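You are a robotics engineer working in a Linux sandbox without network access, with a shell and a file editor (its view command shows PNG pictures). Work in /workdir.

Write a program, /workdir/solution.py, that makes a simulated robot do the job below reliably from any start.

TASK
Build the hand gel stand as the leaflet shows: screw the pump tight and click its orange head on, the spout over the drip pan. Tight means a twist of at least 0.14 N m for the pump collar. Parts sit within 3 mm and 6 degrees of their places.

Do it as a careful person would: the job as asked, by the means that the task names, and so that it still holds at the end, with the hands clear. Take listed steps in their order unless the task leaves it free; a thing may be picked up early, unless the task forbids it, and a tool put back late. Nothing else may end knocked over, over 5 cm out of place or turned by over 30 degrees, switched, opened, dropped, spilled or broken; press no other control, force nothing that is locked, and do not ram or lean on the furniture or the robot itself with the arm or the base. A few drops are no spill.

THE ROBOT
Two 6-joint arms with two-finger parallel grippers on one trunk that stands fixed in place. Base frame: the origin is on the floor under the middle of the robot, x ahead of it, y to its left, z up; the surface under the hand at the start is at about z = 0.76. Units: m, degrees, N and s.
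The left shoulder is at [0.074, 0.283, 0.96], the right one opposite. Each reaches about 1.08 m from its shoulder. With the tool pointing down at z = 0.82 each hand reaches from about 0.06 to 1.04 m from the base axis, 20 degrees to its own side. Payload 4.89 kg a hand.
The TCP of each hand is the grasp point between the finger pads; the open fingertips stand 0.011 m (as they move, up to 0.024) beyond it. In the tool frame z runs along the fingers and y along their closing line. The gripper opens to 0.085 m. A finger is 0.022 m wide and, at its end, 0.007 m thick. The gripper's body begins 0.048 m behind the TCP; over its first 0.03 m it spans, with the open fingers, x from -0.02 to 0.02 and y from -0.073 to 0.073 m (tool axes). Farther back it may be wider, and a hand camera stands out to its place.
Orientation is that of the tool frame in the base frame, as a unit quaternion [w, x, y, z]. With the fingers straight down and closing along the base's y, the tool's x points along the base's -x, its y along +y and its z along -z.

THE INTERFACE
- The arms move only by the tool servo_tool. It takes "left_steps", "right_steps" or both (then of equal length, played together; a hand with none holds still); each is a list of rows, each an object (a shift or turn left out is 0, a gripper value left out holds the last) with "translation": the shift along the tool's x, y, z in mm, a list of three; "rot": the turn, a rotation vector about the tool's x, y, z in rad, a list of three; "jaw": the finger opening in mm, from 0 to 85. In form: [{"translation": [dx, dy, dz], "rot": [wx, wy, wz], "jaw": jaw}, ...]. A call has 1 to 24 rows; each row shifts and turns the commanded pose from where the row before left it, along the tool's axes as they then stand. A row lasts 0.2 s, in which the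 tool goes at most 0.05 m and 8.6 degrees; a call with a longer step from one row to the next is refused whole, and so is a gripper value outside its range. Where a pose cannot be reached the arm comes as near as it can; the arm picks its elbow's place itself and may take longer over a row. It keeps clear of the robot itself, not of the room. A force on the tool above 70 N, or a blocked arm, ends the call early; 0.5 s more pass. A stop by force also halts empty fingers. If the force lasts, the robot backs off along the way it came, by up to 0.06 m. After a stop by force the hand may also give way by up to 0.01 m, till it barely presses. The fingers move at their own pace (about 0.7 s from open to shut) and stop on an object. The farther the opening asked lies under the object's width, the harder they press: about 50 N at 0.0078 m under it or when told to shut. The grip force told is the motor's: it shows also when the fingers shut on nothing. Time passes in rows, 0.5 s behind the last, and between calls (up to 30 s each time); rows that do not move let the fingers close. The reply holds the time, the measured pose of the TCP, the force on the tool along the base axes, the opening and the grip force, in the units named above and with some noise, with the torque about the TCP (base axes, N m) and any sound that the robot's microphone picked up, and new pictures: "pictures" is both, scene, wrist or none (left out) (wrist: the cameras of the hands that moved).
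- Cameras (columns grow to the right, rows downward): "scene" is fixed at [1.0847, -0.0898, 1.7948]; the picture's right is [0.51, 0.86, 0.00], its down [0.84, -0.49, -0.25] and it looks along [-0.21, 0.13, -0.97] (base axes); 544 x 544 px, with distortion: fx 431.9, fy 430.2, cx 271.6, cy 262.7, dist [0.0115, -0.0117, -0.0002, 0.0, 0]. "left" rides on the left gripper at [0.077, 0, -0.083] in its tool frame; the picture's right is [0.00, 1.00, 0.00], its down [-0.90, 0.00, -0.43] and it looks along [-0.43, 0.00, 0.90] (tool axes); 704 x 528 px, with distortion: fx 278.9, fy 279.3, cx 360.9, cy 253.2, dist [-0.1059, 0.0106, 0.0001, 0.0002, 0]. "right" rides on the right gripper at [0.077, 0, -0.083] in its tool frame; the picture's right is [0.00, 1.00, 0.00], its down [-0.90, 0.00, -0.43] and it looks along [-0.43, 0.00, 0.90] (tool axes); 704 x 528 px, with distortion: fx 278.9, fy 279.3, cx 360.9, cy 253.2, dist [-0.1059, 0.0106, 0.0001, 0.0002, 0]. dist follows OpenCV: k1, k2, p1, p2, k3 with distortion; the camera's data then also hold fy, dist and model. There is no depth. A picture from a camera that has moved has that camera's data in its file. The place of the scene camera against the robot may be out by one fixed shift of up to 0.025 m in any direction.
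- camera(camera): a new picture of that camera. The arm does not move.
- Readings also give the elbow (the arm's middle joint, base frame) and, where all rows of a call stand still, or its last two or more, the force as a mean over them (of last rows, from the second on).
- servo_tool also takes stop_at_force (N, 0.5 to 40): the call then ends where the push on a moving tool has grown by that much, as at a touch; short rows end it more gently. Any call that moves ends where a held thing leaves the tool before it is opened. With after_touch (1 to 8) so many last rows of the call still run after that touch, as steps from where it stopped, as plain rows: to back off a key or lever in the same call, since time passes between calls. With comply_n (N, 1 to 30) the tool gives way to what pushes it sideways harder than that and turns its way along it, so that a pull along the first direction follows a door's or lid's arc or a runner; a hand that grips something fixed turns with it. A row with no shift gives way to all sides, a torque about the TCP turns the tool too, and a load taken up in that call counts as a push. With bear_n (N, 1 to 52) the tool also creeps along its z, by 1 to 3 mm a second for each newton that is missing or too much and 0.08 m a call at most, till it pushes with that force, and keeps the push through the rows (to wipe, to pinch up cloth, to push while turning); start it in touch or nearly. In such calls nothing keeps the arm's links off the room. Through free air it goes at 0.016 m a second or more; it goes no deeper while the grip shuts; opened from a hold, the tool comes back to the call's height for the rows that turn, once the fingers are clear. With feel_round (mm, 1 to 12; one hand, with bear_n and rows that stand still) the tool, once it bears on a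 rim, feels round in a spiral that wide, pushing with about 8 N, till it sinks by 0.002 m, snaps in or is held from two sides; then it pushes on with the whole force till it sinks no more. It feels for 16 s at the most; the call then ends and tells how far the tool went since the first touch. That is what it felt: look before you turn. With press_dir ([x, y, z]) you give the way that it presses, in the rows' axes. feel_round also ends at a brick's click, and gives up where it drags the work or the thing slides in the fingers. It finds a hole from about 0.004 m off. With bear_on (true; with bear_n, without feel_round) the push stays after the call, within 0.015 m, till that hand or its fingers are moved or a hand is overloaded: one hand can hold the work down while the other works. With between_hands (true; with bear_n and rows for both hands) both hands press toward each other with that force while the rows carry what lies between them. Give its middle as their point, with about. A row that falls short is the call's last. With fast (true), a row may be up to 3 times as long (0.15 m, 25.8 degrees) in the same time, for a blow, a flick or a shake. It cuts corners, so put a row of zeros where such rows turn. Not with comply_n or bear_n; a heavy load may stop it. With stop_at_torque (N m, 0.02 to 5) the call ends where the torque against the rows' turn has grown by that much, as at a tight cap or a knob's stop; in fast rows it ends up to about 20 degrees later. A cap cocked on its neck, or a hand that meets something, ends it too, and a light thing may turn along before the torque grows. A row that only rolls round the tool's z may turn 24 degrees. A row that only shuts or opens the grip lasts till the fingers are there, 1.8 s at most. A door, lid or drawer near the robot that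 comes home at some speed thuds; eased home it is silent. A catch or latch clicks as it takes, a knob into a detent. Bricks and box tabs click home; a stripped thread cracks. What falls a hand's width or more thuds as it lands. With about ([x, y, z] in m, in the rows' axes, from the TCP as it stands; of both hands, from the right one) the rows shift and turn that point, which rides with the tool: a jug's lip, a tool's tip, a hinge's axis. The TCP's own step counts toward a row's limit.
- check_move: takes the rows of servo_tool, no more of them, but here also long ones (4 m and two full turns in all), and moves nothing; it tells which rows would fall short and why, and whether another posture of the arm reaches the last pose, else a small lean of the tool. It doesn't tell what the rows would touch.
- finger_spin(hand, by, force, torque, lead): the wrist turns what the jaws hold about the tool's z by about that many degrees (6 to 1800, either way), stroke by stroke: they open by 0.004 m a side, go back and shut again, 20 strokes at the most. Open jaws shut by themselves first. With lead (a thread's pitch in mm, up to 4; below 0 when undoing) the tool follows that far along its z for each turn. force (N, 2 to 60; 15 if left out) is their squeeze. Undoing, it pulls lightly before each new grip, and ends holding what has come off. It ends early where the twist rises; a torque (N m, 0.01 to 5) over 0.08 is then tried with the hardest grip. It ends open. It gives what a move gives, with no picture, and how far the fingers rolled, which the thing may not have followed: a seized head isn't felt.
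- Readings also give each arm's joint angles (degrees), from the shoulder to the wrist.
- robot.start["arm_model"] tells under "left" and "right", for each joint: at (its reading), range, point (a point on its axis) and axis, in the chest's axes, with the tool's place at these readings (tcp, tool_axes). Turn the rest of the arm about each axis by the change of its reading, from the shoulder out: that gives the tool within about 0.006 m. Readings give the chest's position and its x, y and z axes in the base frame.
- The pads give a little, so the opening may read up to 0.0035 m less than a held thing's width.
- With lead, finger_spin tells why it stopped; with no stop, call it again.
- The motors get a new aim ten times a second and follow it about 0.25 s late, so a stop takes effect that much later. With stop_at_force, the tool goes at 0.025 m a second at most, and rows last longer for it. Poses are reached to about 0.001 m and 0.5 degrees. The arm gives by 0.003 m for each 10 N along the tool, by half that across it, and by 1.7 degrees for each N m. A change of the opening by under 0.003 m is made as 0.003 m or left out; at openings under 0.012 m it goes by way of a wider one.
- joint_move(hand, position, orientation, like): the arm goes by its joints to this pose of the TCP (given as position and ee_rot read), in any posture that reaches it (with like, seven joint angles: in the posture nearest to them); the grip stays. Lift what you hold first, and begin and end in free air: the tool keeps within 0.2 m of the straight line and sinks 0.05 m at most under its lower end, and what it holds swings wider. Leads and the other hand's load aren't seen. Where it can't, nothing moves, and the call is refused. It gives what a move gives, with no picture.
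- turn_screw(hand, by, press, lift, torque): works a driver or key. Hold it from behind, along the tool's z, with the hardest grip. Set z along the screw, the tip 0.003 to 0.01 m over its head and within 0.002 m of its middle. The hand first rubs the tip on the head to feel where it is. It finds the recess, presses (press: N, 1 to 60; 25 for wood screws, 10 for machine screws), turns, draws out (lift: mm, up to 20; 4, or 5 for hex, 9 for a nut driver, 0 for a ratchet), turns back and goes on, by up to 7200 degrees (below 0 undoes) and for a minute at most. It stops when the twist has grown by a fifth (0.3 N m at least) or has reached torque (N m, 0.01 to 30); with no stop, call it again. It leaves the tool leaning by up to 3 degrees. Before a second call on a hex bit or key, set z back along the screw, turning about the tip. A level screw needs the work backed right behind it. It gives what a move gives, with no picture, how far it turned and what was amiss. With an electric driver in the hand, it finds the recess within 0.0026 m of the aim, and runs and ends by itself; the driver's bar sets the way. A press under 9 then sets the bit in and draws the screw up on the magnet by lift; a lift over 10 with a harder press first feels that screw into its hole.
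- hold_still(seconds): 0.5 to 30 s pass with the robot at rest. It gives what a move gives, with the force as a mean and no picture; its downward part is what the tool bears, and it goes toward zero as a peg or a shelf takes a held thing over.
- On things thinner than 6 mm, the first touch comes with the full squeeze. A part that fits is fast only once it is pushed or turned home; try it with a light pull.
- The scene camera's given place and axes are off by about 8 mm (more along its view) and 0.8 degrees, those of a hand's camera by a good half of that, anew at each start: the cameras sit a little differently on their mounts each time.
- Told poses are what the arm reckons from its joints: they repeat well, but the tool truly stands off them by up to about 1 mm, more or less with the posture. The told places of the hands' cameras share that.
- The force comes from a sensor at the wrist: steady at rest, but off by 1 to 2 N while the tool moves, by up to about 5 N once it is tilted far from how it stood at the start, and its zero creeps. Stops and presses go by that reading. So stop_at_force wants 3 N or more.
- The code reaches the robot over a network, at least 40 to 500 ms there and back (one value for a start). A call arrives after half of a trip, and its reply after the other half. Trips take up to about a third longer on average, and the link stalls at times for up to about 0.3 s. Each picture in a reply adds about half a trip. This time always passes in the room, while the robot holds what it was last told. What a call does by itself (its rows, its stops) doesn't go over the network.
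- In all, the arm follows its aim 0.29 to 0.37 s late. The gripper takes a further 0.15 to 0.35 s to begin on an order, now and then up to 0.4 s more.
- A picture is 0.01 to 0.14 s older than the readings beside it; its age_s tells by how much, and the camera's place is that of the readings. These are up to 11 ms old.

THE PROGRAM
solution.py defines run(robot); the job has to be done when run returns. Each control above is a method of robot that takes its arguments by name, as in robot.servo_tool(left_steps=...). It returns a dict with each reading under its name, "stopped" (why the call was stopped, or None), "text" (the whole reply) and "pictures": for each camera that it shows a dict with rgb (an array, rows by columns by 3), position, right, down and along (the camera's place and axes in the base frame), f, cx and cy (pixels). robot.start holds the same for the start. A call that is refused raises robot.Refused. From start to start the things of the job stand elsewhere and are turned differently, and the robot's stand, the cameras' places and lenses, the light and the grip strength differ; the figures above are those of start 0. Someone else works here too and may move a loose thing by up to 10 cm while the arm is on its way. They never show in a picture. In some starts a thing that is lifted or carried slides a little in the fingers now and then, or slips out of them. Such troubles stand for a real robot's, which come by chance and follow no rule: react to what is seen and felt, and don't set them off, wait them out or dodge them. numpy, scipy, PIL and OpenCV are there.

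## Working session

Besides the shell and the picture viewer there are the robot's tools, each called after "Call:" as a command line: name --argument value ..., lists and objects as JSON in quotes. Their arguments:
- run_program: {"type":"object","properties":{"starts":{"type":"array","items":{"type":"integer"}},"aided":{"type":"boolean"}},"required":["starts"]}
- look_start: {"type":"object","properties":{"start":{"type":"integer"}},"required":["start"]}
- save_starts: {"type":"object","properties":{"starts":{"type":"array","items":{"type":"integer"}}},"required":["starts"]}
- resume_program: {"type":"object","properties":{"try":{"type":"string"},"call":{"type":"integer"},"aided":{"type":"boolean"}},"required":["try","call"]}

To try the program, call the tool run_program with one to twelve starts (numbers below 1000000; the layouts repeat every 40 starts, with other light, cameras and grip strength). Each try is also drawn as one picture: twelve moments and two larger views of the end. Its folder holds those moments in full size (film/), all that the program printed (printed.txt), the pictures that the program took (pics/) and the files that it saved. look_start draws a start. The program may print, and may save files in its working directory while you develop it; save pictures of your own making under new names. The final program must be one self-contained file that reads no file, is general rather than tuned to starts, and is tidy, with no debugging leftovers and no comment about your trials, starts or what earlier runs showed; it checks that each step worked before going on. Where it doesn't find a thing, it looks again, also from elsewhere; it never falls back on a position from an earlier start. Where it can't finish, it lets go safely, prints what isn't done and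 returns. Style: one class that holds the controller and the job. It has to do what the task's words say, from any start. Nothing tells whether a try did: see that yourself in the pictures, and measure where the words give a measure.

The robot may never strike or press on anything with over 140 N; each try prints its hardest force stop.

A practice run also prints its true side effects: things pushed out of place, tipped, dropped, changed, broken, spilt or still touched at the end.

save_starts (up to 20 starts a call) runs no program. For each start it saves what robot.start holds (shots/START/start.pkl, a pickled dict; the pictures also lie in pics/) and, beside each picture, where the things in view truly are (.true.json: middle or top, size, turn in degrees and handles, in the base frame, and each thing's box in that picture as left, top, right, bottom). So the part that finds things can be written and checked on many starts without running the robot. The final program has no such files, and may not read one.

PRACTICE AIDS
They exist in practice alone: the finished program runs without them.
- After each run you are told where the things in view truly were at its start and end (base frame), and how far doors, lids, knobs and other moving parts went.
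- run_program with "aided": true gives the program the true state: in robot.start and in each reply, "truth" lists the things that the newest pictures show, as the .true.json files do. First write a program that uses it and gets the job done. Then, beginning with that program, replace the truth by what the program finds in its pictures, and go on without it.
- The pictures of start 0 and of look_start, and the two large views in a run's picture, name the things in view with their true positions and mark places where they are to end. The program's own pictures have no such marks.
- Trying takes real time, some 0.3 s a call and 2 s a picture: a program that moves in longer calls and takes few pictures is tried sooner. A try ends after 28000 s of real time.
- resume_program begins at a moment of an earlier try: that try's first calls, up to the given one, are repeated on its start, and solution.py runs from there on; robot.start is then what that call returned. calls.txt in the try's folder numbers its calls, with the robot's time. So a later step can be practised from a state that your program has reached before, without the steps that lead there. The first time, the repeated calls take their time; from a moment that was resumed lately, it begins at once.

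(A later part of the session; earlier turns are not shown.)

Call:
run_program --starts '[0,2,5,8,9,10,14,17,18,21,25,39]' --aided true

```text
start 0: the program ran to its end; ended at 950 s after 332 calls; force stops 0; side effects: gs sleeve is still touched; picture: runs/035_start0/film.png
truly, at the start (base frame, m): drip pan middle [0.968, -0.139, 0.777], turned -96.0 degrees; drip grid middle [0.802, -0.284, 0.78], turned -129.0 degrees; square post middle [0.695, -0.08, 0.866], turned 90.0 degrees; bottle cradle middle [0.852, -0.089, 0.786], turned -122.0 degrees; spacer sleeve middle [0.597, -0.189, 0.774], turned -108.0 degrees; empty refill bottle middle [0.802, 0.277, 0.826], turned -63.0 degrees; neck ring middle [0.866, 0.396, 0.781], turned 100.0 degrees; hand gel sign middle [0.642, 0.334, 0.816], turned -113.0 degrees; pump collar middle [0.63, 0.186, 0.777], turned -42.0 degrees; pump head middle [0.989, 0.151, 0.769], turned -119.0 degrees; kitchen scale middle [0.76, 0.55, 0.769], turned 90.0 degrees; gel stand leaflet middle [0.461, 0.124, 0.893], turned 91.0 degrees; green parts board middle [0.79, 0.07, 0.808], turned 90.0 degrees; kitchen scale tare button middle [0.846, 0.605, 0.779], slid to -0.0 (shut 0.0, open 0.002); wet wipe pack middle [0.808, -0.515, 0.876], turned 93.0 degrees; gel stand foot middle [0.807, 0.07, 0.783], turned 90.0 degrees
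truly, at the end (base frame, m): drip pan middle [0.857, 0.07, 0.798], turned -90.0 degrees; drip grid middle [0.857, 0.069, 0.806], turned 90.0 degrees; square post middle [0.74, 0.069, 0.871], turned 90.0 degrees; bottle cradle middle [0.775, 0.07, 0.81], turned 90.0 degrees; spacer sleeve middle [0.741, 0.069, 0.958], turned 0.0 degrees; empty refill bottle middle [0.802, 0.277, 0.826], turned -63.0 degrees; neck ring middle [0.866, 0.396, 0.781], turned 100.0 degrees; hand gel sign middle [0.642, 0.334, 0.816], turned -113.0 degrees; pump collar middle [0.63, 0.186, 0.777], turned -42.0 degrees; pump head middle [0.989, 0.151, 0.769], turned -119.0 degrees; gel stand foot middle [0.807, 0.07, 0.783], turned 90.0 degrees; green parts board middle [0.79, 0.07, 0.808], turned 90.0 degrees; gel stand leaflet middle [0.461, 0.124, 0.893], turned 91.0 degrees; spray bottle middle [0.42, 0.79, 0.895], turned -70.0 degrees
truly, parts that move: kitchen scale tare button slides from 0 (shut) to 2 (open) mm: -0 at the start, -0 to -0 on the way, -0 at the end
head: there is no way to take the head and fit it
head: there is no way to take the head and fit it
head: there is no way to take the head and fit it
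pan: the pan has been moved
sleeve: the sleeve does not go in
sleeve: there is no free way for the right arm
sleeve: there is no free way for the right arm
sleeve: there is no free way for the right arm
sleeve: there is no free way for the right arm
sleeve: there is no free way for the right arm
sleeve: there is no free way for the right arm
sleeve: there is no free way for the right arm
sleeve: there is no free way for the right arm
sleeve: there is no free way for the right arm
Stopped: the sleeve could not be fitted.
Not done: sleeve, bottle, ring, pump, head, sign.

start 2: the program ran to its end; ended at 1507 s after 585 calls; force stops 0; side effects: none; picture: runs/035_start2/film.png
truly, at the start (base frame, m): drip pan middle [0.866, -0.389, 0.777], turned -178.0 degrees; drip grid middle [0.766, -0.338, 0.78], turned 81.0 degrees; square post middle [0.695, -0.18, 0.866], turned 90.0 degrees; bottle cradle middle [0.825, -0.23, 0.786], turned 106.0 degrees; spacer sleeve middle [0.697, -0.389, 0.788], turned -12.0 degrees; empty refill bottle middle [0.787, 0.14, 0.826], turned -9.0 degrees; neck ring middle [0.919, 0.288, 0.781], turned 159.0 degrees; hand gel sign middle [0.669, 0.207, 0.816], turned 158.0 degrees; pump collar middle [0.645, -0.04, 0.788], turned -41.0 degrees; pump head middle [0.962, -0.18, 0.769], turned -7.0 degrees; gel stand leaflet middle [0.469, 0.136, 0.893], turned 87.0 degrees; wet wipe pack middle [0.792, -0.512, 0.785], turned 176.0 degrees; wet wipe pack middle [0.688, -0.668, 0.834], turned 2.0 degrees; wet wipe pack middle [0.808, -0.614, 0.876], turned 93.0 degrees; wet wipe pack middle [0.649, -0.686, 0.785], turned -111.0 degrees
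truly, at the end (base frame, m): drip pan middle [0.858, -0.029, 0.798], turned -90.0 degrees; drip grid middle [0.858, -0.03, 0.806], turned 90.0 degrees; square post middle [0.74, -0.029, 0.871], turned 89.0 degrees; bottle cradle middle [0.774, -0.03, 0.81], turned 89.0 degrees; spacer sleeve middle [0.74, -0.029, 0.853], turned -1.0 degrees; empty refill bottle middle [0.796, -0.031, 0.85], turned 89.0 degrees; neck ring middle [0.773, -0.03, 0.891], turned 90.0 degrees; hand gel sign middle [0.74, -0.03, 0.989], turned 89.0 degrees; pump collar middle [0.796, -0.031, 0.871], turned 139.0 degrees; pump head middle [0.814, -0.031, 0.931], turned 89.0 degrees
truly, parts that move: kitchen scale tare button slides from 0 (shut) to 2 (open) mm: -0 at the start, -0 to -0 on the way, -0 at the end
head: the head is not in the hand
The stand is built.

start 5: the program ran to its end; ended at 1727 s after 695 calls; force stops 0; side effects: none; picture: runs/035_start5/film.png
truly, at the start (base frame, m): drip pan middle [0.466, 0.047, 0.777], turned 166.0 degrees; drip grid middle [0.724, 0.255, 0.78], turned -107.0 degrees; square post middle [0.755, 0.08, 0.866], turned -90.0 degrees; bottle cradle middle [0.597, 0.187, 0.786], turned -170.0 degrees; spacer sleeve middle [0.797, 0.309, 0.774], turned 141.0 degrees; empty refill bottle middle [0.65, -0.22, 0.826], turned -86.0 degrees; neck ring middle [0.63, -0.317, 0.781], turned -69.0 degrees; hand gel sign middle [0.792, -0.275, 0.816], turned -105.0 degrees; pump collar middle [0.786, -0.089, 0.788], turned 116.0 degrees; pump head middle [0.508, -0.117, 0.78], turned -158.0 degrees; wet wipe pack middle [0.642, 0.515, 0.876], turned -87.0 degrees; wet wipe pack middle [0.552, 0.459, 0.836], turned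 -7.0 degrees; wet wipe pack middle [0.658, 0.412, 0.785], turned -4.0 degrees; wet wipe pack middle [0.763, 0.568, 0.834], turned -178.0 degrees; wet wipe pack middle [0.547, 0.598, 0.834], turned -165.0 degrees; gel stand foot middle [0.643, -0.07, 0.783], turned -90.0 degrees
truly, at the end (base frame, m): drip pan middle [0.592, -0.071, 0.798], turned -90.0 degrees; drip grid middle [0.592, -0.071, 0.806], turned 90.0 degrees; square post middle [0.71, -0.07, 0.871], turned -90.0 degrees; bottle cradle middle [0.676, -0.071, 0.81], turned -90.0 degrees; spacer sleeve middle [0.71, -0.071, 0.853], turned 0.0 degrees; empty refill bottle middle [0.655, -0.07, 0.85], turned 0.0 degrees; neck ring middle [0.678, -0.07, 0.891], turned -90.0 degrees; hand gel sign middle [0.71, -0.071, 0.989], turned -91.0 degrees; pump collar middle [0.655, -0.07, 0.871], turned -148.0 degrees; pump head middle [0.638, -0.07, 0.931], turned -90.0 degrees; travel wipe sachet middle [0.403, 0.488, 0.815], turned -78.0 degrees; wet wipe pack middle [0.642, 0.515, 0.876], turned -87.0 degrees; wet wipe pack middle [0.552, 0.459, 0.836], turned -7.0 degrees; wet wipe pack middle [0.464, 0.509, 0.785], turned -37.0 degrees; wet wipe pack middle [0.384, 0.438, 0.785], turned -40.0 degrees
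truly, parts that move: kitchen scale tare button slides from 0 (shut) to 2 (open) mm: -0 at the start, -0 to -0 on the way, -0 at the end
pan: the pan has been moved
post: the post does not go in
post: the post does not go in
The stand is built.

start 8: the program ran to its end; ended at 1677 s after 729 calls; force stops 0; side effects: none; picture: runs/035_start8/film.png
truly, at the start (base frame, m): drip pan middle [0.88, -0.289, 0.781], turned -84.0 degrees; drip grid middle [0.622, -0.244, 0.785], turned -28.0 degrees; square post middle [0.645, -0.13, 0.866], turned 90.0 degrees; bottle cradle middle [0.894, -0.123, 0.786], turned 167.0 degrees; spacer sleeve middle [0.669, -0.376, 0.774], turned 7.0 degrees; empty refill bottle middle [0.712, 0.356, 0.826], turned 101.0 degrees; neck ring middle [0.917, 0.014, 0.777], turned -55.0 degrees; hand gel sign middle [0.547, 0.171, 0.795], turned -89.0 degrees; pump collar middle [0.617, 0.277, 0.788], turned -71.0 degrees; pump head middle [0.768, -0.107, 0.78], turned 49.0 degrees; gel stand leaflet middle [0.442, 0.024, 0.893], turned 91.0 degrees; wet wipe pack middle [0.758, -0.564, 0.876], turned 93.0 degrees; wet wipe pack middle [0.742, -0.462, 0.785], turned 176.0 degrees; wet wipe pack middle [0.638, -0.618, 0.834], turned 2.0 degrees; wet wipe pack middle [0.848, -0.509, 0.836], turned 173.0 degrees; green parts board middle [0.74, 0.02, 0.808], turned 90.0 degrees
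truly, at the end (base frame, m): drip pan middle [0.808, 0.02, 0.798], turned 90.0 degrees; drip grid middle [0.809, 0.021, 0.806], turned 90.0 degrees; square post middle [0.69, 0.021, 0.871], turned 90.0 degrees; bottle cradle middle [0.724, 0.021, 0.81], turned 90.0 degrees; spacer sleeve middle [0.69, 0.021, 0.853], turned -90.0 degrees; empty refill bottle middle [0.745, 0.021, 0.85], turned 178.0 degrees; neck ring middle [0.722, 0.021, 0.891], turned 90.0 degrees; hand gel sign middle [0.677, -0.268, 0.782], turned 45.0 degrees; pump collar middle [0.745, 0.021, 0.871], turned -19.0 degrees; pump head middle [0.763, 0.021, 0.931], turned 90.0 degrees; spray bottle middle [0.37, 0.74, 0.895], turned -70.0 degrees; wet wipe pack middle [0.638, -0.618, 0.834], turned 2.0 degrees
truly, parts that move: spray bottle trigger turns from 0 (shut) to 20 (open) degrees: -0 at the start, -0 to -0 on the way, -0 at the end; kitchen scale tare button slides from 0 (shut) to 2 (open) mm: -0 at the start, -0 to -0 on the way, -0 at the end
ring: the ring is not in the hand
Stopped: the sign could not be fitted.
Not done: sign.

start 9: the program ran to its end; ended at 1332 s after 531 calls; force stops 0; side effects: none; picture: runs/035_start9/film.png
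truly, at the start (base frame, m): drip pan middle [0.524, 0.296, 0.77], turned 89.0 degrees; drip grid middle [0.858, 0.323, 0.78], turned -78.0 degrees; square post middle [0.805, 0.13, 0.866], turned -90.0 degrees; bottle cradle middle [0.629, 0.102, 0.786], turned -104.0 degrees; spacer sleeve middle [0.862, 0.214, 0.799], turned 68.0 degrees; empty refill bottle middle [0.828, -0.435, 0.802], turned 24.0 degrees; neck ring middle [0.64, -0.336, 0.781], turned -70.0 degrees; hand gel sign middle [0.778, -0.241, 0.816], turned -9.0 degrees; pump collar middle [0.902, -0.045, 0.777], turned -22.0 degrees; pump head middle [0.581, -0.136, 0.78], turned 115.0 degrees; wet wipe pack middle [0.602, 0.509, 0.836], turned -7.0 degrees; wet wipe pack middle [0.692, 0.565, 0.876], turned -87.0 degrees; kitchen scale middle [0.74, -0.5, 0.769], turned -90.0 degrees; wet wipe pack middle [0.708, 0.462, 0.785], turned -4.0 degrees; kitchen scale tare button middle [0.654, -0.555, 0.779], slid to -0.0 (shut 0.0, open 0.002); travel wipe sachet middle [0.453, 0.538, 0.815], turned -78.0 degrees
truly, at the end (base frame, m): drip pan middle [0.642, -0.02, 0.798], turned 89.0 degrees; drip grid middle [0.642, -0.019, 0.806], turned 89.0 degrees; square post middle [0.76, -0.02, 0.871], turned -91.0 degrees; bottle cradle middle [0.726, -0.019, 0.81], turned -92.0 degrees; spacer sleeve middle [0.76, -0.02, 0.853], turned 89.0 degrees; empty refill bottle middle [0.705, -0.018, 0.85], turned 178.0 degrees; neck ring middle [0.728, -0.019, 0.891], turned -91.0 degrees; hand gel sign middle [0.76, -0.02, 0.989], turned 90.0 degrees; pump collar middle [0.705, -0.018, 0.871], turned -73.0 degrees; pump head middle [0.687, -0.018, 0.931], turned -90.0 degrees; travel wipe sachet middle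 [0.453, 0.538, 0.815], turned -78.0 degrees; wet wipe pack middle [0.602, 0.509, 0.836], turned -7.0 degrees; wet wipe pack middle [0.434, 0.488, 0.785], turned -40.0 degrees; wet wipe pack middle [0.597, 0.648, 0.834], turned -165.0 degrees; wet wipe pack middle [0.514, 0.559, 0.785], turned -37.0 degrees; wet wipe pack middle [0.692, 0.565, 0.876], turned -87.0 degrees
truly, parts that move: kitchen scale tare button slides from 0 (shut) to 2 (open) mm: -0 at the start, -0 to -0 on the way, -0 at the end
The stand is built.

start 10: the program ran to its end; ended at 621 s after 243 calls; force stops 0; side effects: none; picture: runs/035_start10/film.png
truly, at the start (base frame, m): drip pan middle [0.771, -0.262, 0.781], turned -3.0 degrees; drip grid middle [0.586, -0.298, 0.785], turned -94.0 degrees; square post middle [0.645, -0.18, 0.866], turned 90.0 degrees; bottle cradle middle [0.942, -0.155, 0.78], turned -143.0 degrees; spacer sleeve middle [0.712, -0.346, 0.799], turned -68.0 degrees; empty refill bottle middle [0.75, 0.12, 0.826], turned 94.0 degrees; neck ring middle [0.935, 0.071, 0.77], turned -172.0 degrees; hand gel sign middle [0.733, 0.202, 0.816], turned -23.0 degrees; pump collar middle [0.577, -0.009, 0.776], turned 137.0 degrees; pump head middle [0.84, 0.239, 0.78], turned 20.0 degrees; gel stand leaflet middle [0.401, 0.025, 0.893], turned 91.0 degrees; green parts board middle [0.74, -0.03, 0.808], turned 90.0 degrees; gel stand foot middle [0.757, -0.03, 0.783], turned 90.0 degrees; wet wipe pack middle [0.742, -0.512, 0.785], turned 176.0 degrees; wet wipe pack middle [0.758, -0.615, 0.876], turned 93.0 degrees; wet wipe pack middle [0.848, -0.559, 0.836], turned 173.0 degrees
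truly, at the end (base frame, m): drip pan middle [0.808, -0.03, 0.798], turned 90.0 degrees; drip grid middle [0.807, -0.03, 0.806], turned -90.0 degrees; square post middle [0.69, -0.03, 0.871], turned 90.0 degrees; bottle cradle middle [0.724, -0.03, 0.81], turned 90.0 degrees; spacer sleeve middle [0.689, -0.03, 0.853], turned -90.0 degrees; empty refill bottle middle [0.746, -0.03, 0.85], turned -180.0 degrees; neck ring middle [0.935, 0.071, 0.77], turned -172.0 degrees; hand gel sign middle [0.733, 0.202, 0.816], turned -22.0 degrees; pump collar middle [0.577, -0.009, 0.776], turned 137.0 degrees; pump head middle [0.84, 0.239, 0.78], turned 20.0 degrees
truly, parts that move: kitchen scale tare button slides from 0 (shut) to 2 (open) mm: -0 at the start, -0 to -0 on the way, -0 at the end
ring: there is no way to take the ring and fit it
ring: there is no way to take the ring and fit it
ring: there is no way to take the ring and fit it
ring: there is no way to take the ring and fit it
ring: there is no way to take the ring and fit it
ring: there is no way to take the ring and fit it
ring: there is no way to take the ring and fit it
ring: there is no way to take the ring and fit it
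ring: there is no way to take the ring and fit it
ring: there is no way to take the ring and fit it
ring: there is no way to take the ring and fit it
ring: there is no way to take the ring and fit it
ring: there is no way to take the ring and fit it
Stopped: the ring could not be fitted.
Not done: ring, pump, head, sign.

start 14: the program ran to its end; ended at 461 s after 144 calls; force stops 0; side effects: none; picture: runs/035_start14/film.png
truly, at the start (base frame, m): drip pan middle [0.995, -0.385, 0.77], turned 72.0 degrees; drip grid middle [0.706, -0.404, 0.785], turned -124.0 degrees; square post middle [0.695, -0.28, 0.866], turned 90.0 degrees; bottle cradle middle [0.874, -0.264, 0.786], turned 111.0 degrees; spacer sleeve middle [0.835, -0.517, 0.774], turned 37.0 degrees; empty refill bottle middle [0.639, 0.204, 0.826], turned -4.0 degrees; neck ring middle [0.855, 0.175, 0.781], turned 81.0 degrees; hand gel sign middle [0.591, 0.083, 0.781], turned -87.0 degrees; pump collar middle [0.756, 0.028, 0.788], turned 145.0 degrees; pump head middle [0.98, -0.059, 0.769], turned -27.0 degrees; gel stand leaflet middle [0.467, -0.039, 0.893], turned 93.0 degrees
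truly, at the end (base frame, m): drip pan middle [0.995, -0.385, 0.77], turned 72.0 degrees; drip grid middle [0.706, -0.404, 0.785], turned -124.0 degrees; square post middle [0.695, -0.28, 0.866], turned 90.0 degrees; bottle cradle middle [0.874, -0.264, 0.786], turned 111.0 degrees; spacer sleeve middle [0.835, -0.517, 0.774], turned 37.0 degrees; empty refill bottle middle [0.639, 0.204, 0.826], turned -4.0 degrees; neck ring middle [0.855, 0.175, 0.781], turned 81.0 degrees; hand gel sign middle [0.59, 0.083, 0.78], turned -86.0 degrees; pump collar middle [0.745, 0.015, 0.788], turned -134.0 degrees; pump head middle [0.98, -0.059, 0.769], turned -27.0 degrees
truly, parts that move: kitchen scale tare button slides from 0 (shut) to 2 (open) mm: -0 at the start, -0 to -0 on the way, -0 at the end
head: the fingers met something
head: the fingers met something
head: the fingers met something
pan: there is no way to take the pan and fit it
pan: there is no way to take the pan and fit it
pan: there is no way to take the pan and fit it
pan: there is no way to take the pan and fit it
pan: there is no way to take the pan and fit it
pan: there is no way to take the pan and fit it
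pan: there is no way to take the pan and fit it
pan: there is no way to take the pan and fit it
pan: there is no way to take the pan and fit it
pan: there is no way to take the pan and fit it
Stopped: the pan could not be fitted.
Not done: pan, grid, post, cradle, sleeve, bottle, ring, pump, head, sign.

start 17: the program ran to its end; ended at 1243 s after 514 calls; force stops 0; side effects: none; picture: runs/035_start17/film.png
truly, at the start (base frame, m): drip pan middle [0.934, -0.321, 0.777], turned -149.0 degrees; drip grid middle [0.721, -0.303, 0.785], turned 121.0 degrees; square post middle [0.645, -0.18, 0.866], turned 90.0 degrees; bottle cradle middle [0.851, -0.194, 0.786], turned -33.0 degrees; spacer sleeve middle [0.541, -0.326, 0.774], turned -97.0 degrees; empty refill bottle middle [0.75, 0.12, 0.826], turned 94.0 degrees; neck ring middle [0.899, 0.117, 0.78], turned -31.0 degrees; hand gel sign middle [0.589, 0.196, 0.816], turned -171.0 degrees; pump collar middle [0.593, 0.01, 0.777], turned 0.0 degrees; pump head middle [0.903, -0.07, 0.78], turned 110.0 degrees; gel stand leaflet middle [0.399, 0.0, 0.893], turned 92.0 degrees; wet wipe pack middle [0.742, -0.512, 0.785], turned 176.0 degrees; gel stand foot middle [0.757, -0.03, 0.783], turned 90.0 degrees; wet wipe pack middle [0.758, -0.615, 0.876], turned 93.0 degrees; green parts board middle [0.74, -0.03, 0.808], turned 90.0 degrees; wet wipe pack middle [0.848, -0.559, 0.836], turned 173.0 degrees
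truly, at the end (base frame, m): drip pan middle [0.809, -0.03, 0.798], turned -90.0 degrees; drip grid middle [0.809, -0.029, 0.806], turned -90.0 degrees; square post middle [0.69, -0.03, 0.871], turned 89.0 degrees; bottle cradle middle [0.725, -0.03, 0.81], turned 89.0 degrees; spacer sleeve middle [0.69, -0.03, 0.853], turned -1.0 degrees; empty refill bottle middle [0.746, -0.031, 0.85], turned -92.0 degrees; neck ring middle [0.723, -0.03, 0.891], turned 90.0 degrees; hand gel sign middle [0.69, -0.03, 0.989], turned -90.0 degrees; pump collar middle [0.746, -0.031, 0.871], turned 73.0 degrees; pump head middle [0.764, -0.031, 0.931], turned 90.0 degrees; wet wipe pack middle [0.637, -0.668, 0.834], turned 2.0 degrees
truly, parts that move: spray bottle trigger turns from 0 (shut) to 20 (open) degrees: -0 at the start, -0 to -0 on the way, -0 at the end; kitchen scale tare button slides from 0 (shut) to 2 (open) mm: -0 at the start, -0 to -0 on the way, -0 at the end
The stand is built.

start 18: the program ran to its end; ended at 1444 s after 588 calls; force stops 0; side effects: none; picture: runs/035_start18/film.png
truly, at the start (base frame, m): drip pan middle [1.003, -0.009, 0.77], turned 172.0 degrees; drip grid middle [0.697, -0.382, 0.78], turned 162.0 degrees; square post middle [0.695, -0.18, 0.866], turned 90.0 degrees; bottle cradle middle [0.913, -0.161, 0.786], turned 65.0 degrees; spacer sleeve middle [0.671, -0.286, 0.799], turned 8.0 degrees; empty refill bottle middle [0.8, 0.12, 0.826], turned 94.0 degrees; neck ring middle [0.861, 0.269, 0.781], turned 52.0 degrees; hand gel sign middle [0.663, 0.198, 0.816], turned 136.0 degrees; pump collar middle [0.638, -0.179, 0.788], turned -81.0 degrees; pump head middle [0.953, 0.073, 0.78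], turned 106.0 degrees; kitchen scale middle [0.76, 0.45, 0.769], turned 90.0 degrees; gel stand leaflet middle [0.448, 0.105, 0.893], turned 94.0 degrees; kitchen scale tare button middle [0.846, 0.505, 0.779], slid to -0.0 (shut 0.0, open 0.002); green parts board middle [0.79, -0.03, 0.808], turned 90.0 degrees; gel stand foot middle [0.807, -0.03, 0.783], turned 90.0 degrees
truly, at the end (base frame, m): drip pan middle [0.857, -0.03, 0.798], turned -90.0 degrees; drip grid middle [0.857, -0.03, 0.806], turned -90.0 degrees; square post middle [0.74, -0.03, 0.871], turned 90.0 degrees; bottle cradle middle [0.775, -0.03, 0.81], turned 90.0 degrees; spacer sleeve middle [0.74, -0.029, 0.853], turned 0.0 degrees; empty refill bottle middle [0.797, -0.03, 0.85], turned 180.0 degrees; neck ring middle [0.773, -0.03, 0.891], turned 90.0 degrees; hand gel sign middle [0.74, -0.03, 0.989], turned -90.0 degrees; pump collar middle [0.797, -0.03, 0.871], turned -132.0 degrees; pump head middle [0.814, -0.03, 0.931], turned 89.0 degrees; spray bottle middle [0.42, 0.69, 0.895], turned -70.0 degrees
truly, parts that move: kitchen scale tare button slides from 0 (shut) to 2 (open) mm: -0 at the start, -0 to -0 on the way, -0 at the end; spray bottle trigger turns from 0 (shut) to 20 (open) degrees: -0 at the start, -0 to -0 on the way, -0 at the end
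bottle: the bottle does not go in
The stand is built.

start 21: the program ran to its end; ended at 1401 s after 608 calls; force stops 0; side effects: none; picture: runs/035_start21/film.png
truly, at the start (base frame, m): drip pan middle [0.774, -0.248, 0.781], turned 8.0 degrees; drip grid middle [0.582, -0.467, 0.78], turned 82.0 degrees; square post middle [0.645, -0.28, 0.866], turned 90.0 degrees; bottle cradle middle [0.927, -0.233, 0.775], turned -179.0 degrees; spacer sleeve middle [0.715, -0.327, 0.799], turned 111.0 degrees; empty refill bottle middle [0.75, 0.02, 0.826], turned 94.0 degrees; neck ring middle [0.794, 0.141, 0.781], turned -79.0 degrees; hand gel sign middle [0.544, 0.028, 0.792], turned -94.0 degrees; pump collar middle [0.678, -0.008, 0.788], turned -35.0 degrees; pump head middle [0.932, -0.049, 0.769], turned -177.0 degrees; wet wipe pack middle [0.742, -0.612, 0.785], turned 176.0 degrees; wet wipe pack middle [0.758, -0.714, 0.876], turned 93.0 degrees; gel stand leaflet middle [0.417, -0.157, 0.893], turned 86.0 degrees; wet wipe pack middle [0.638, -0.768, 0.834], turned 2.0 degrees; wet wipe pack middle [0.849, -0.659, 0.836], turned 173.0 degrees; wet wipe pack middle [0.599, -0.786, 0.785], turned -111.0 degrees
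truly, at the end (base frame, m): drip pan middle [0.808, -0.13, 0.798], turned 90.0 degrees; drip grid middle [0.808, -0.129, 0.806], turned -90.0 degrees; square post middle [0.69, -0.13, 0.871], turned 90.0 degrees; bottle cradle middle [0.725, -0.129, 0.81], turned 90.0 degrees; spacer sleeve middle [0.691, -0.129, 0.853], turned 180.0 degrees; empty refill bottle middle [0.747, -0.13, 0.85], turned 0.0 degrees; neck ring middle [0.723, -0.13, 0.891], turned 90.0 degrees; hand gel sign middle [0.69, -0.129, 0.989], turned 90.0 degrees; pump collar middle [0.747, -0.13, 0.871], turned -72.0 degrees; pump head middle [0.765, -0.131, 0.931], turned 89.0 degrees; spray bottle trigger middle [0.357, 0.625, 0.985], turned to -0.0 degrees (shut 0.0, open 20.0); spray bottle middle [0.37, 0.59, 0.895], turned -70.0 degrees; sponge middle [0.53, 0.58, 0.776]
truly, parts that move: kitchen scale tare button slides from 0 (shut) to 2 (open) mm: -0 at the start, -0 to -0 on the way, -0 at the end; spray bottle trigger turns from 0 (shut) to 20 (open) degrees: -0 at the start, -0 to -0 on the way, -0 at the end
ring: the ring is not in the hand
The stand is built.

start 25: the program ran to its end; ended at 830 s after 287 calls; force stops 0; side effects: none; picture: runs/035_start25/film.png
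truly, at the start (base frame, m): drip pan middle [0.936, -0.252, 0.781], turned -59.0 degrees; drip grid middle [0.721, -0.293, 0.785], turned 174.0 degrees; square post middle [0.695, -0.23, 0.866], turned 90.0 degrees; bottle cradle middle [0.975, 0.001, 0.782], turned 156.0 degrees; spacer sleeve middle [0.591, -0.403, 0.774], turned 92.0 degrees; empty refill bottle middle [0.73, 0.258, 0.826], turned 18.0 degrees; neck ring middle [0.987, 0.123, 0.776], turned 108.0 degrees; hand gel sign middle [0.55, 0.158, 0.771], turned -85.0 degrees; pump collar middle [0.595, -0.078, 0.776], turned -177.0 degrees; pump head middle [0.841, 0.156, 0.78], turned 63.0 degrees; gel stand leaflet middle [0.475, -0.152, 0.893], turned 88.0 degrees; green parts board middle [0.79, -0.08, 0.808], turned 90.0 degrees; gel stand foot middle [0.807, -0.08, 0.783], turned 90.0 degrees
truly, at the end (base frame, m): drip pan middle [0.858, -0.079, 0.798], turned -91.0 degrees; drip grid middle [0.859, -0.079, 0.806], turned -91.0 degrees; square post middle [0.74, -0.08, 0.871], turned 90.0 degrees; bottle cradle middle [0.975, 0.0, 0.782], turned 155.0 degrees; spacer sleeve middle [0.591, -0.403, 0.774], turned 92.0 degrees; empty refill bottle middle [0.73, 0.258, 0.826], turned 18.0 degrees; neck ring middle [0.987, 0.123, 0.776], turned 108.0 degrees; hand gel sign middle [0.55, 0.158, 0.771], turned -85.0 degrees; pump collar middle [0.595, -0.078, 0.776], turned -177.0 degrees; pump head middle [0.841, 0.156, 0.78], turned 63.0 degrees; spray bottle middle [0.42, 0.64, 0.895], turned -70.0 degrees
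truly, parts that move: kitchen scale tare button slides from 0 (shut) to 2 (open) mm: -0 at the start, -0 to -0 on the way, -0 at the end
grid: the grid is not in the hand
grid: the grid is not in the hand
grid: the grid is not in the hand
cradle: there is no way to take the cradle and fit it
cradle: there is no way to take the cradle and fit it
cradle: there is no way to take the cradle and fit it
cradle: there is no way to take the cradle and fit it
cradle: there is no way to take the cradle and fit it
cradle: there is no way to take the cradle and fit it
cradle: there is no way to take the cradle and fit it
cradle: there is no way to take the cradle and fit it
cradle: there is no way to take the cradle and fit it
cradle: there is no way to take the cradle and fit it
Stopped: the cradle could not be fitted.
Not done: cradle, sleeve, bottle, ring, pump, head, sign.

start 39: the program ran to its end; ended at 1745 s after 773 calls; force stops 0; side effects: none; picture: runs/035_start39/film.png
truly, at the start (base frame, m): drip pan middle [0.857, -0.254, 0.781], turned -23.0 degrees; drip grid middle [0.694, -0.312, 0.785], turned -173.0 degrees; square post middle [0.695, -0.18, 0.866], turned 90.0 degrees; bottle cradle middle [0.981, -0.145, 0.781], turned 88.0 degrees; spacer sleeve middle [0.79, -0.158, 0.799], turned 138.0 degrees; empty refill bottle middle [0.578, 0.235, 0.784], turned -50.0 degrees; neck ring middle [0.879, 0.28, 0.781], turned -132.0 degrees; hand gel sign middle [0.587, 0.115, 0.771], turned -85.0 degrees; pump collar middle [0.726, 0.098, 0.788], turned 31.0 degrees; pump head middle [0.988, 0.074, 0.769], turned 10.0 degrees; gel stand leaflet middle [0.445, 0.026, 0.893], turned 93.0 degrees; green parts board middle [0.79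, -0.03, 0.808], turned 90.0 degrees; wet wipe pack middle [0.792, -0.512, 0.785], turned 176.0 degrees; gel stand foot middle [0.807, -0.03, 0.783], turned 90.0 degrees
truly, at the end (base frame, m): drip pan middle [0.858, -0.03, 0.798], turned 90.0 degrees; drip grid middle [0.858, -0.031, 0.806], turned -90.0 degrees; square post middle [0.74, -0.03, 0.871], turned 89.0 degrees; bottle cradle middle [0.774, -0.031, 0.81], turned 88.0 degrees; spacer sleeve middle [0.74, -0.03, 0.853], turned 89.0 degrees; empty refill bottle middle [0.795, -0.031, 0.85], turned -92.0 degrees; neck ring middle [0.773, -0.03, 0.891], turned 89.0 degrees; hand gel sign middle [0.857, 0.175, 0.782], turned 1.0 degrees; pump collar middle [0.795, -0.031, 0.871], turned 46.0 degrees; pump head middle [0.813, -0.031, 0.931], turned 90.0 degrees
truly, parts that move: kitchen scale tare button slides from 0 (shut) to 2 (open) mm: -0 at the start, -0 to -0 on the way, -0 at the end
head: there is no way to take the head and fit it
head: there is no way to take the head and fit it
head: there is no way to take the head and fit it
Stopped: the sign could not be fitted.
Not done: sign.
```

```bash
cd /workdir
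for k in 0 2 5 8 9 10 14 17 18 21 25 39; do echo $k $(tail -1 runs/035_start$k/log.txt | cut -c1-60) $(stat -c %y runs/035_start$k/log.txt | cut -c12-19); done; grep -h "STOPPED\|HEARD" runs/035_*/log.txt | cut -d']' -f2 | sed 's/[0-9.]\+/N/g' | sort | uniq -c
```

```text
0 [332 950] END cpu 84 rss 284 ['pan', 'grid', 'post', 'cradle 22:56:35
2 [585 1506] END cpu 103 rss 288 ['pan', 'grid', 'post', 'crad 23:08:04
5 [695 1726] END cpu 105 rss 583 ['pan', 'grid', 'post', 'crad 23:11:09
8 [729 1677] END cpu 136 rss 286 ['pan', 'grid', 'post', 'crad 23:11:31
9 [531 1332] END cpu 92 rss 289 ['pan', 'grid', 'post', 'cradl 23:01:51
10 [243 620] END cpu 82 rss 275 ['pan', 'grid', 'post', 'cradle 22:43:50
14 [144 461] END cpu 102 rss 345 [] 22:39:26
17 [514 1243] END cpu 93 rss 284 ['pan', 'grid', 'post', 'cradl 23:00:14
18 [588 1444] END cpu 102 rss 288 ['pan', 'grid', 'post', 'crad 23:04:38
21 [608 1401] END cpu 99 rss 271 ['pan', 'grid', 'post', 'cradl 23:04:20
25 [287 829] END cpu 100 rss 292 ['pan', 'grid', 'post'] 22:46:05
39 [773 1745] END cpu 147 rss 286 ['pan', 'grid', 'post', 'crad 23:12:41
      8  HEARD snap
      1  HEARD thud
      3  STOPPED stopped in row N (right hand): the arm was blocked (upper arm on something outside); the commanded pose is now the measured one
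      6  STOPPED stopped in row N (right hand): the held thing left the tool; the commanded pose is now the measured one
```

```bash
cd /workdir && grep -n "" runs/035_start0/log.txt | sed -n '1,12p' | cut -c1-200; echo ...; awk '/MARK sleeve/{f=1} f' runs/035_start0/log.txt | cut -c1-220 | head -48
```

```text
1:[59 200]   review low ['grid 0.52/639']
2:[59 200] survey {'left': [-2.9, 1.5, -0.3, 0.2, 0.5, 0.3], 'right': [-0.1, 2.7, 1.7, -0.1, 0.0, -0.0]} err[0.2 0.2 0.3]
3:[59 200] MARK surveyed
4:[59 200] early ['head']
5:[59 200] MARK pan
6:[63 217]   locate pan right 0.93/1327 [ 965.7 -138.9  766.8] moved 0.8 tilt 11.9 err[-0.2  0.1 -0.2]
7:[67 226] LOSE pan [ 965.7 -138.9  766.8] err[-61.2   6.1   6.8]
8:[67 226] FOUND pan [1029.2 -145.7  760.4] err[ 0.3 -0.7  0.6]
9:[67 226] TROUBLE the pan has been moved ['install', 'pick']
10:[67 226] MARK pan
11:[71 237]   locate pan right 0.90/1337 [1029.3 -145.3  760.2] moved 0.4 tilt 0.4 err[ 0.4 -0.3  0.4]
12:[75 248]   leg pan right STAGE [ 723.6 -177.   770.5] up [-0. -0.  1.] w 2.7 cost 24 tilt 30>30 last 0.87/639 all 0.89 [-0.  -0.1 -0.   0.   0.2  0. ]
...
[231 639] MARK sleeve
[235 649]   locate sleeve right 0.91/349 [ 623.7 -197.4  773.2] moved 0.5 tilt 89.9 err[ 0.2  0.3 -0.7]
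[238 656]   leg sleeve right final w 27.4 cost 16 tilt 45>45 last 0.86/190 all 0.90 [-0.1  0.1 -0.   0.1 -0.  -0. ]
[243 668]   hold sleeve gap 27.5/19 | 0.93/89 [-0.1 -0.2 -0.2  0.   0.3  0.1] | 0.95/75 [-1.1 -0.1 -0.1  0.1  2.9 -0. ] err[ 0.2 -0.3 -0.8]
[247 677]   hold sleeve gap 27.5/19 | 0.92/89 [ 0.2  0.1  0.2  0.  -0.  -0.5] | 0.94/131 [ 0.8  0.   0.1 -0.1 -1.4 -0.4] err[0.3 0.1 0.5]
[247 677]   measure 2 | foot 0.87/245 [-0.3 -0.   0.3] err[-0.2  0.   0.4] | post 0.80/542 [ 0.1  0.8 -0.4  0.1 -0.1  0. ] err[-0.1  0.5 -0.9]
[249 680]   hold sleeve gap 27.5/19 | 0.88/75 [ 0.3 -0.2  0.3  0.3  0.5  0. ] | 0.94/137 [ 1.  -0.3  0.4  0.1 -1.3  0.2] err[0.6 0.5 0.1]
[249 680]   measure 3 | foot 0.87/358 [-0.  -0.1 -0. ] err[-0.2 -0.1  0.3] | post 0.79/756 [-0.2  0.5 -0.2 -0.   0.1  0.3] err[-0.2  0.2 -0.9]
[258 709]   lower sleeve aside [0. 0.] h 56.8 off [ 0.3 -0.5] F [-2.2  2.9  1.5] stop
[263 726]   lower sleeve aside [-1.1 -0. ] h 57.3 off [-0.9 -0.2] F [0.  2.6 0.2] stop
[270 747]   lower sleeve aside [ 0.  -1.1] h 56.8 off [-0.  -0.5] F [-2.   2.1  2.5] stop
[275 764]   lower sleeve aside [-0.   1.1] h 56.8 off [0.4 0.7] F [-3.3  2.3  1.2] stop
[280 782]   lower sleeve aside [1.1 0. ] h 57.0 off [0.3 0.1] F [-2.3  1.6  1.8] stop
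[286 801]   lower sleeve aside [-1.1 -1.1] h 57.0 off [-1.  -1.3] F [0.1 3.8 0.8] stop
[292 820]   lower sleeve aside [-1.1  1.1] h 56.7 off [-0.5  1.5] F [-1.4  2.7  1.8] stop
[298 840]   lower sleeve aside [ 1.1 -1.1] h 56.8 off [ 0.9 -1.2] F [-2.4  3.7  1.6] stop
[303 857]   lower sleeve aside [1.1 1.1] h 56.8 off [1.  0.7] F [-2.   1.8  1.8] stop
[309 877]   lower sleeve aside [-2.2 -0. ] h 56.8 off [-1.7  0.4] F [1.  1.6 1.7] stop
[316 898]   lower sleeve aside [ 0.  -2.2] h 56.8 off [-0.8 -1.8] F [-1.8  3.9  0.6] stop
[322 917]   lower sleeve aside [-0.   2.2] h 56.8 off [0.1 1.6] F [-2.4  1.7  1.5] stop
[329 938]   lower sleeve aside [2.2 0. ] h 56.8 off [ 1.8 -0.3] F [-2.6  1.8  1.6] stop
[332 950] TROUBLE the sleeve does not go in ['install', 'insert']
[332 950] END cpu 84 rss 284 ['pan', 'grid', 'post', 'cradle']
```

```bash
cd /workdir && awk '$1>=250 && $1<=264 || $1>=327' runs/035_start0/moves.txt | cut -c1-200; grep -l "arm was blocked" runs/035_*/log.txt; grep -h -B3 -A2 "blocked" runs/035_*/moves.txt | cut -c1-170 | head -24; python - <<'EOF'
import cv2,glob
fs=sorted(glob.glob('/workdir/runs/035_start0/film/*')); print(fs[-4:])
EOF
```

```text
250 682.5 r 7 line insert [ 739.4   50.6 1016.6] gap 27.5/19 F [-2.7  2.9  0.9] M -0.38 -0.26 -0.18  
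251 684.3 r 4 line settle [ 740.1   50.  1017.7] gap 27.5/19 F [-2.5  2.   0.2] M -0.23 -0.24 -0.20  
252 686.0 r 4 line settle [ 739.8   49.2 1016.5] gap 27.5/19 F [-2.1  2.2 -0.2] M -0.16 -0.18 -0.17  
253 687.8 r 4 line lower [ 739.8   49.2 1016.5] gap 27.5/19 F [-2.1  2.2 -0.2] M -0.18 -0.17 -0.15  
254 692.0 r 16 line lower [ 739.5   49.3 1007.8] gap 27.5/19 F [-2.2  2.   0.9] M -0.31 -0.22 -0.16  
255 697.7 r 24 line lower [739.7  48.9 947.8] gap 27.5/19 F [-2.9  1.9  0.5] M -0.19 -0.33 -0.25  
256 703.5 r 24 line lower [739.8  49.2 888. ] gap 27.5/19 F [-1.1  2.1  1.3] M -0.30 -0.31 -0.20  
257 706.0 r 8 line lower [739.8  49.2 875.9] gap 27.5/19 F [-2.3  2.6  1.1] M -0.33 -0.34 -0.28  
258 708.7 r 16 line lower [739.9  48.9 872.9] gap 27.5/19 F [-2.2  2.9  1.5] M -0.28 -0.37 -0.26 stopped in row 9 (right hand): the force on the tool changed by as much as was asked; the commanded pos
259 710.9 r 6 line insert [739.7  49.3 878.1] gap 27.5/19 F [-1.4  2.5 -1. ] M -0.29 -0.35 -0.25  
260 716.2 r 22 line insert [738.3  49.4 934.4] gap 27.5/19 F [-2.2  2.4  0.3] M -0.27 -0.42 -0.30  
261 722.0 r 24 line lower [738.2  49.5 876.3] gap 27.5/19 F [0.7 2.2 2.6] M -0.19 -0.51 -0.27  
262 723.5 r 3 line lower [738.2  49.5 876.2] gap 27.5/19 F [0.6 2.  2.8] M -0.18 -0.51 -0.28  
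263 725.7 r 16 line lower [738.8  49.3 873.3] gap 27.5/19 F [0.  2.6 0.2] M -0.22 -0.38 -0.22 stopped in row 6 (right hand): the force on the tool changed by as much as was asked; the commanded pose n
264 727.8 r 6 line insert [738.3  49.5 879.3] gap 27.5/19 F [ 0.8  2.  -1.4] M -0.26 -0.53 -0.28  
327 934.1 r 24 line lower [741.7  49.4 876.3] gap 27.5/19 F [-4.   2.6  2. ] M -0.33 -0.18 -0.22  
328 935.7 r 3 line lower [741.7  49.5 876.2] gap 27.5/18 F [-4.1  2.2  1.8] M -0.32 -0.18 -0.21  
329 938.5 r 16 line lower [741.5  49.2 872.8] gap 27.5/19 F [-2.6  1.8  1.6] M -0.15 -0.20 -0.18 stopped in row 10 (right hand): the force on the tool changed by as much as was asked; the commanded po
330 940.8 r 7 line insert [741.6  49.5 878.1] gap 27.5/19 F [-2.5  2.1 -0.3] M -0.17 -0.19 -0.14  
331 946.6 r 24 line insert [741.7  49.1 950.7] gap 27.5/19 F [-2.8  1.7 -0.3] M -0.14 -0.26 -0.24  
332 949.9 r 12 line insert [741.6  49.2 977.2] gap 27.5/19 F [-2.   2.2  0.5] M -0.26 -0.18 -0.14  
runs/035_start14/log.txt
116 377.6 r 24 travel come_in [ 954.7 -113.2  836.8] gap 21.1/0 F [ 1.4 -1.  -0.3] M 0.16 0.13 0.12  
117 379.4 r 4 line settle [ 953.9 -115.2  836.8] gap 21.1/0 F [ 1.1 -0.6 -0.7] M 0.14 0.12 0.12  
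119 381.4 r 2 line reach [ 954.6 -112.3  832.5] gap 21.1/0 F [ 1.5 -0.6 -0.2] M 0.11 0.18 0.14  
120 386.3 r 19 line reach [965.9 -90.7 823.2] gap 21.1/0 F [ 1.4 -0.5 -0.8] M 0.14 0.14 0.12 stopped in row 17 (right hand): the arm was blocked (upper arm on something o
121 388.9 r 8 line back_out [ 952.6 -118.7  862.5] gap 21.1/0 F [ 1.2 -0.6 -0.8] M 0.15 0.13 0.11  
122 394.8 r 12 travel photograph [958.3 -96.2 874.1] gap 21.1/0 F [-0.2 -0.  -0.5] M 0.00 -0.09 0.01  
--
126 404.8 r 3 set_jaw come_in [ 937.1 -138.7  837.2] gap 21.1/0 F [ 1.1 -0.6 -0.8] M 0.15 0.15 0.08  
127 407.1 r 7 travel come_in [ 954.5 -115.8  836.3] gap 21.1/0 F [ 1.3 -0.8 -0.1] M 0.09 0.15 0.13  
129 409.2 r 2 line reach [ 956.  -112.4  832.1] gap 21.1/0 F [ 1.4 -0.8 -0.3] M 0.15 0.15 0.14  
130 413.3 r 19 line reach [967.4 -90.8 811.9] gap 21.1/0 F [ 2.  -1.9  0.6] M 0.20 0.20 0.20 stopped in row 17 (right hand): the arm was blocked (upper arm on something o
131 415.9 r 8 line back_out [ 954.6 -119.5  847.6] gap 21.1/0 F [ 1.2 -0.8 -0.3] M 0.13 0.16 0.13  
132 421.7 r 12 travel photograph [958.8 -98.1 870. ] gap 21.1/0 F [-0.4  0.6 -0.5] M -0.12 -0.16 -0.01  
--
137 432.9 r 3 set_jaw come_in [ 937.3 -138.2  836.9] gap 21.1/0 F [ 1.2 -0.5 -0.6] M 0.12 0.16 0.08  
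138 435.3 r 7 travel come_in [ 955.1 -114.9  836.5] gap 21.1/0 F [ 1.3 -1.3 -0.1] M 0.18 0.14 0.14  
140 437.3 r 2 line reach [ 955.8 -112.8  833.1] gap 21.1/0 F [ 1.1 -1.1  0. ] M 0.14 0.14 0.14  
141 442.0 r 18 line reach [963.  -91.3 820.3] gap 21.1/0 F [ 1.9 -0.2  0.1] M 0.04 0.22 0.14 stopped in row 15 (right hand): the arm was blocked (upper arm on something o
142 444.6 r 8 line back_out [ 948.9 -118.8  859.3] gap 21.1/0 F [ 1.8 -0.6 -0.6] M 0.14 0.19 0.16  
143 460.0 r 24 travel park [ 399.  -559.1 1200.2] gap 21.1/0 F [-1.2  1.1 -0.4] M -0.12 -0.07 0.02  
['/workdir/runs/035_start0/film/08_510s.png', '/workdir/runs/035_start0/film/09_636s.png', '/workdir/runs/035_start0/film/10_884s.png', '/workdir/runs/035_start0/film/11_950s.png']
```

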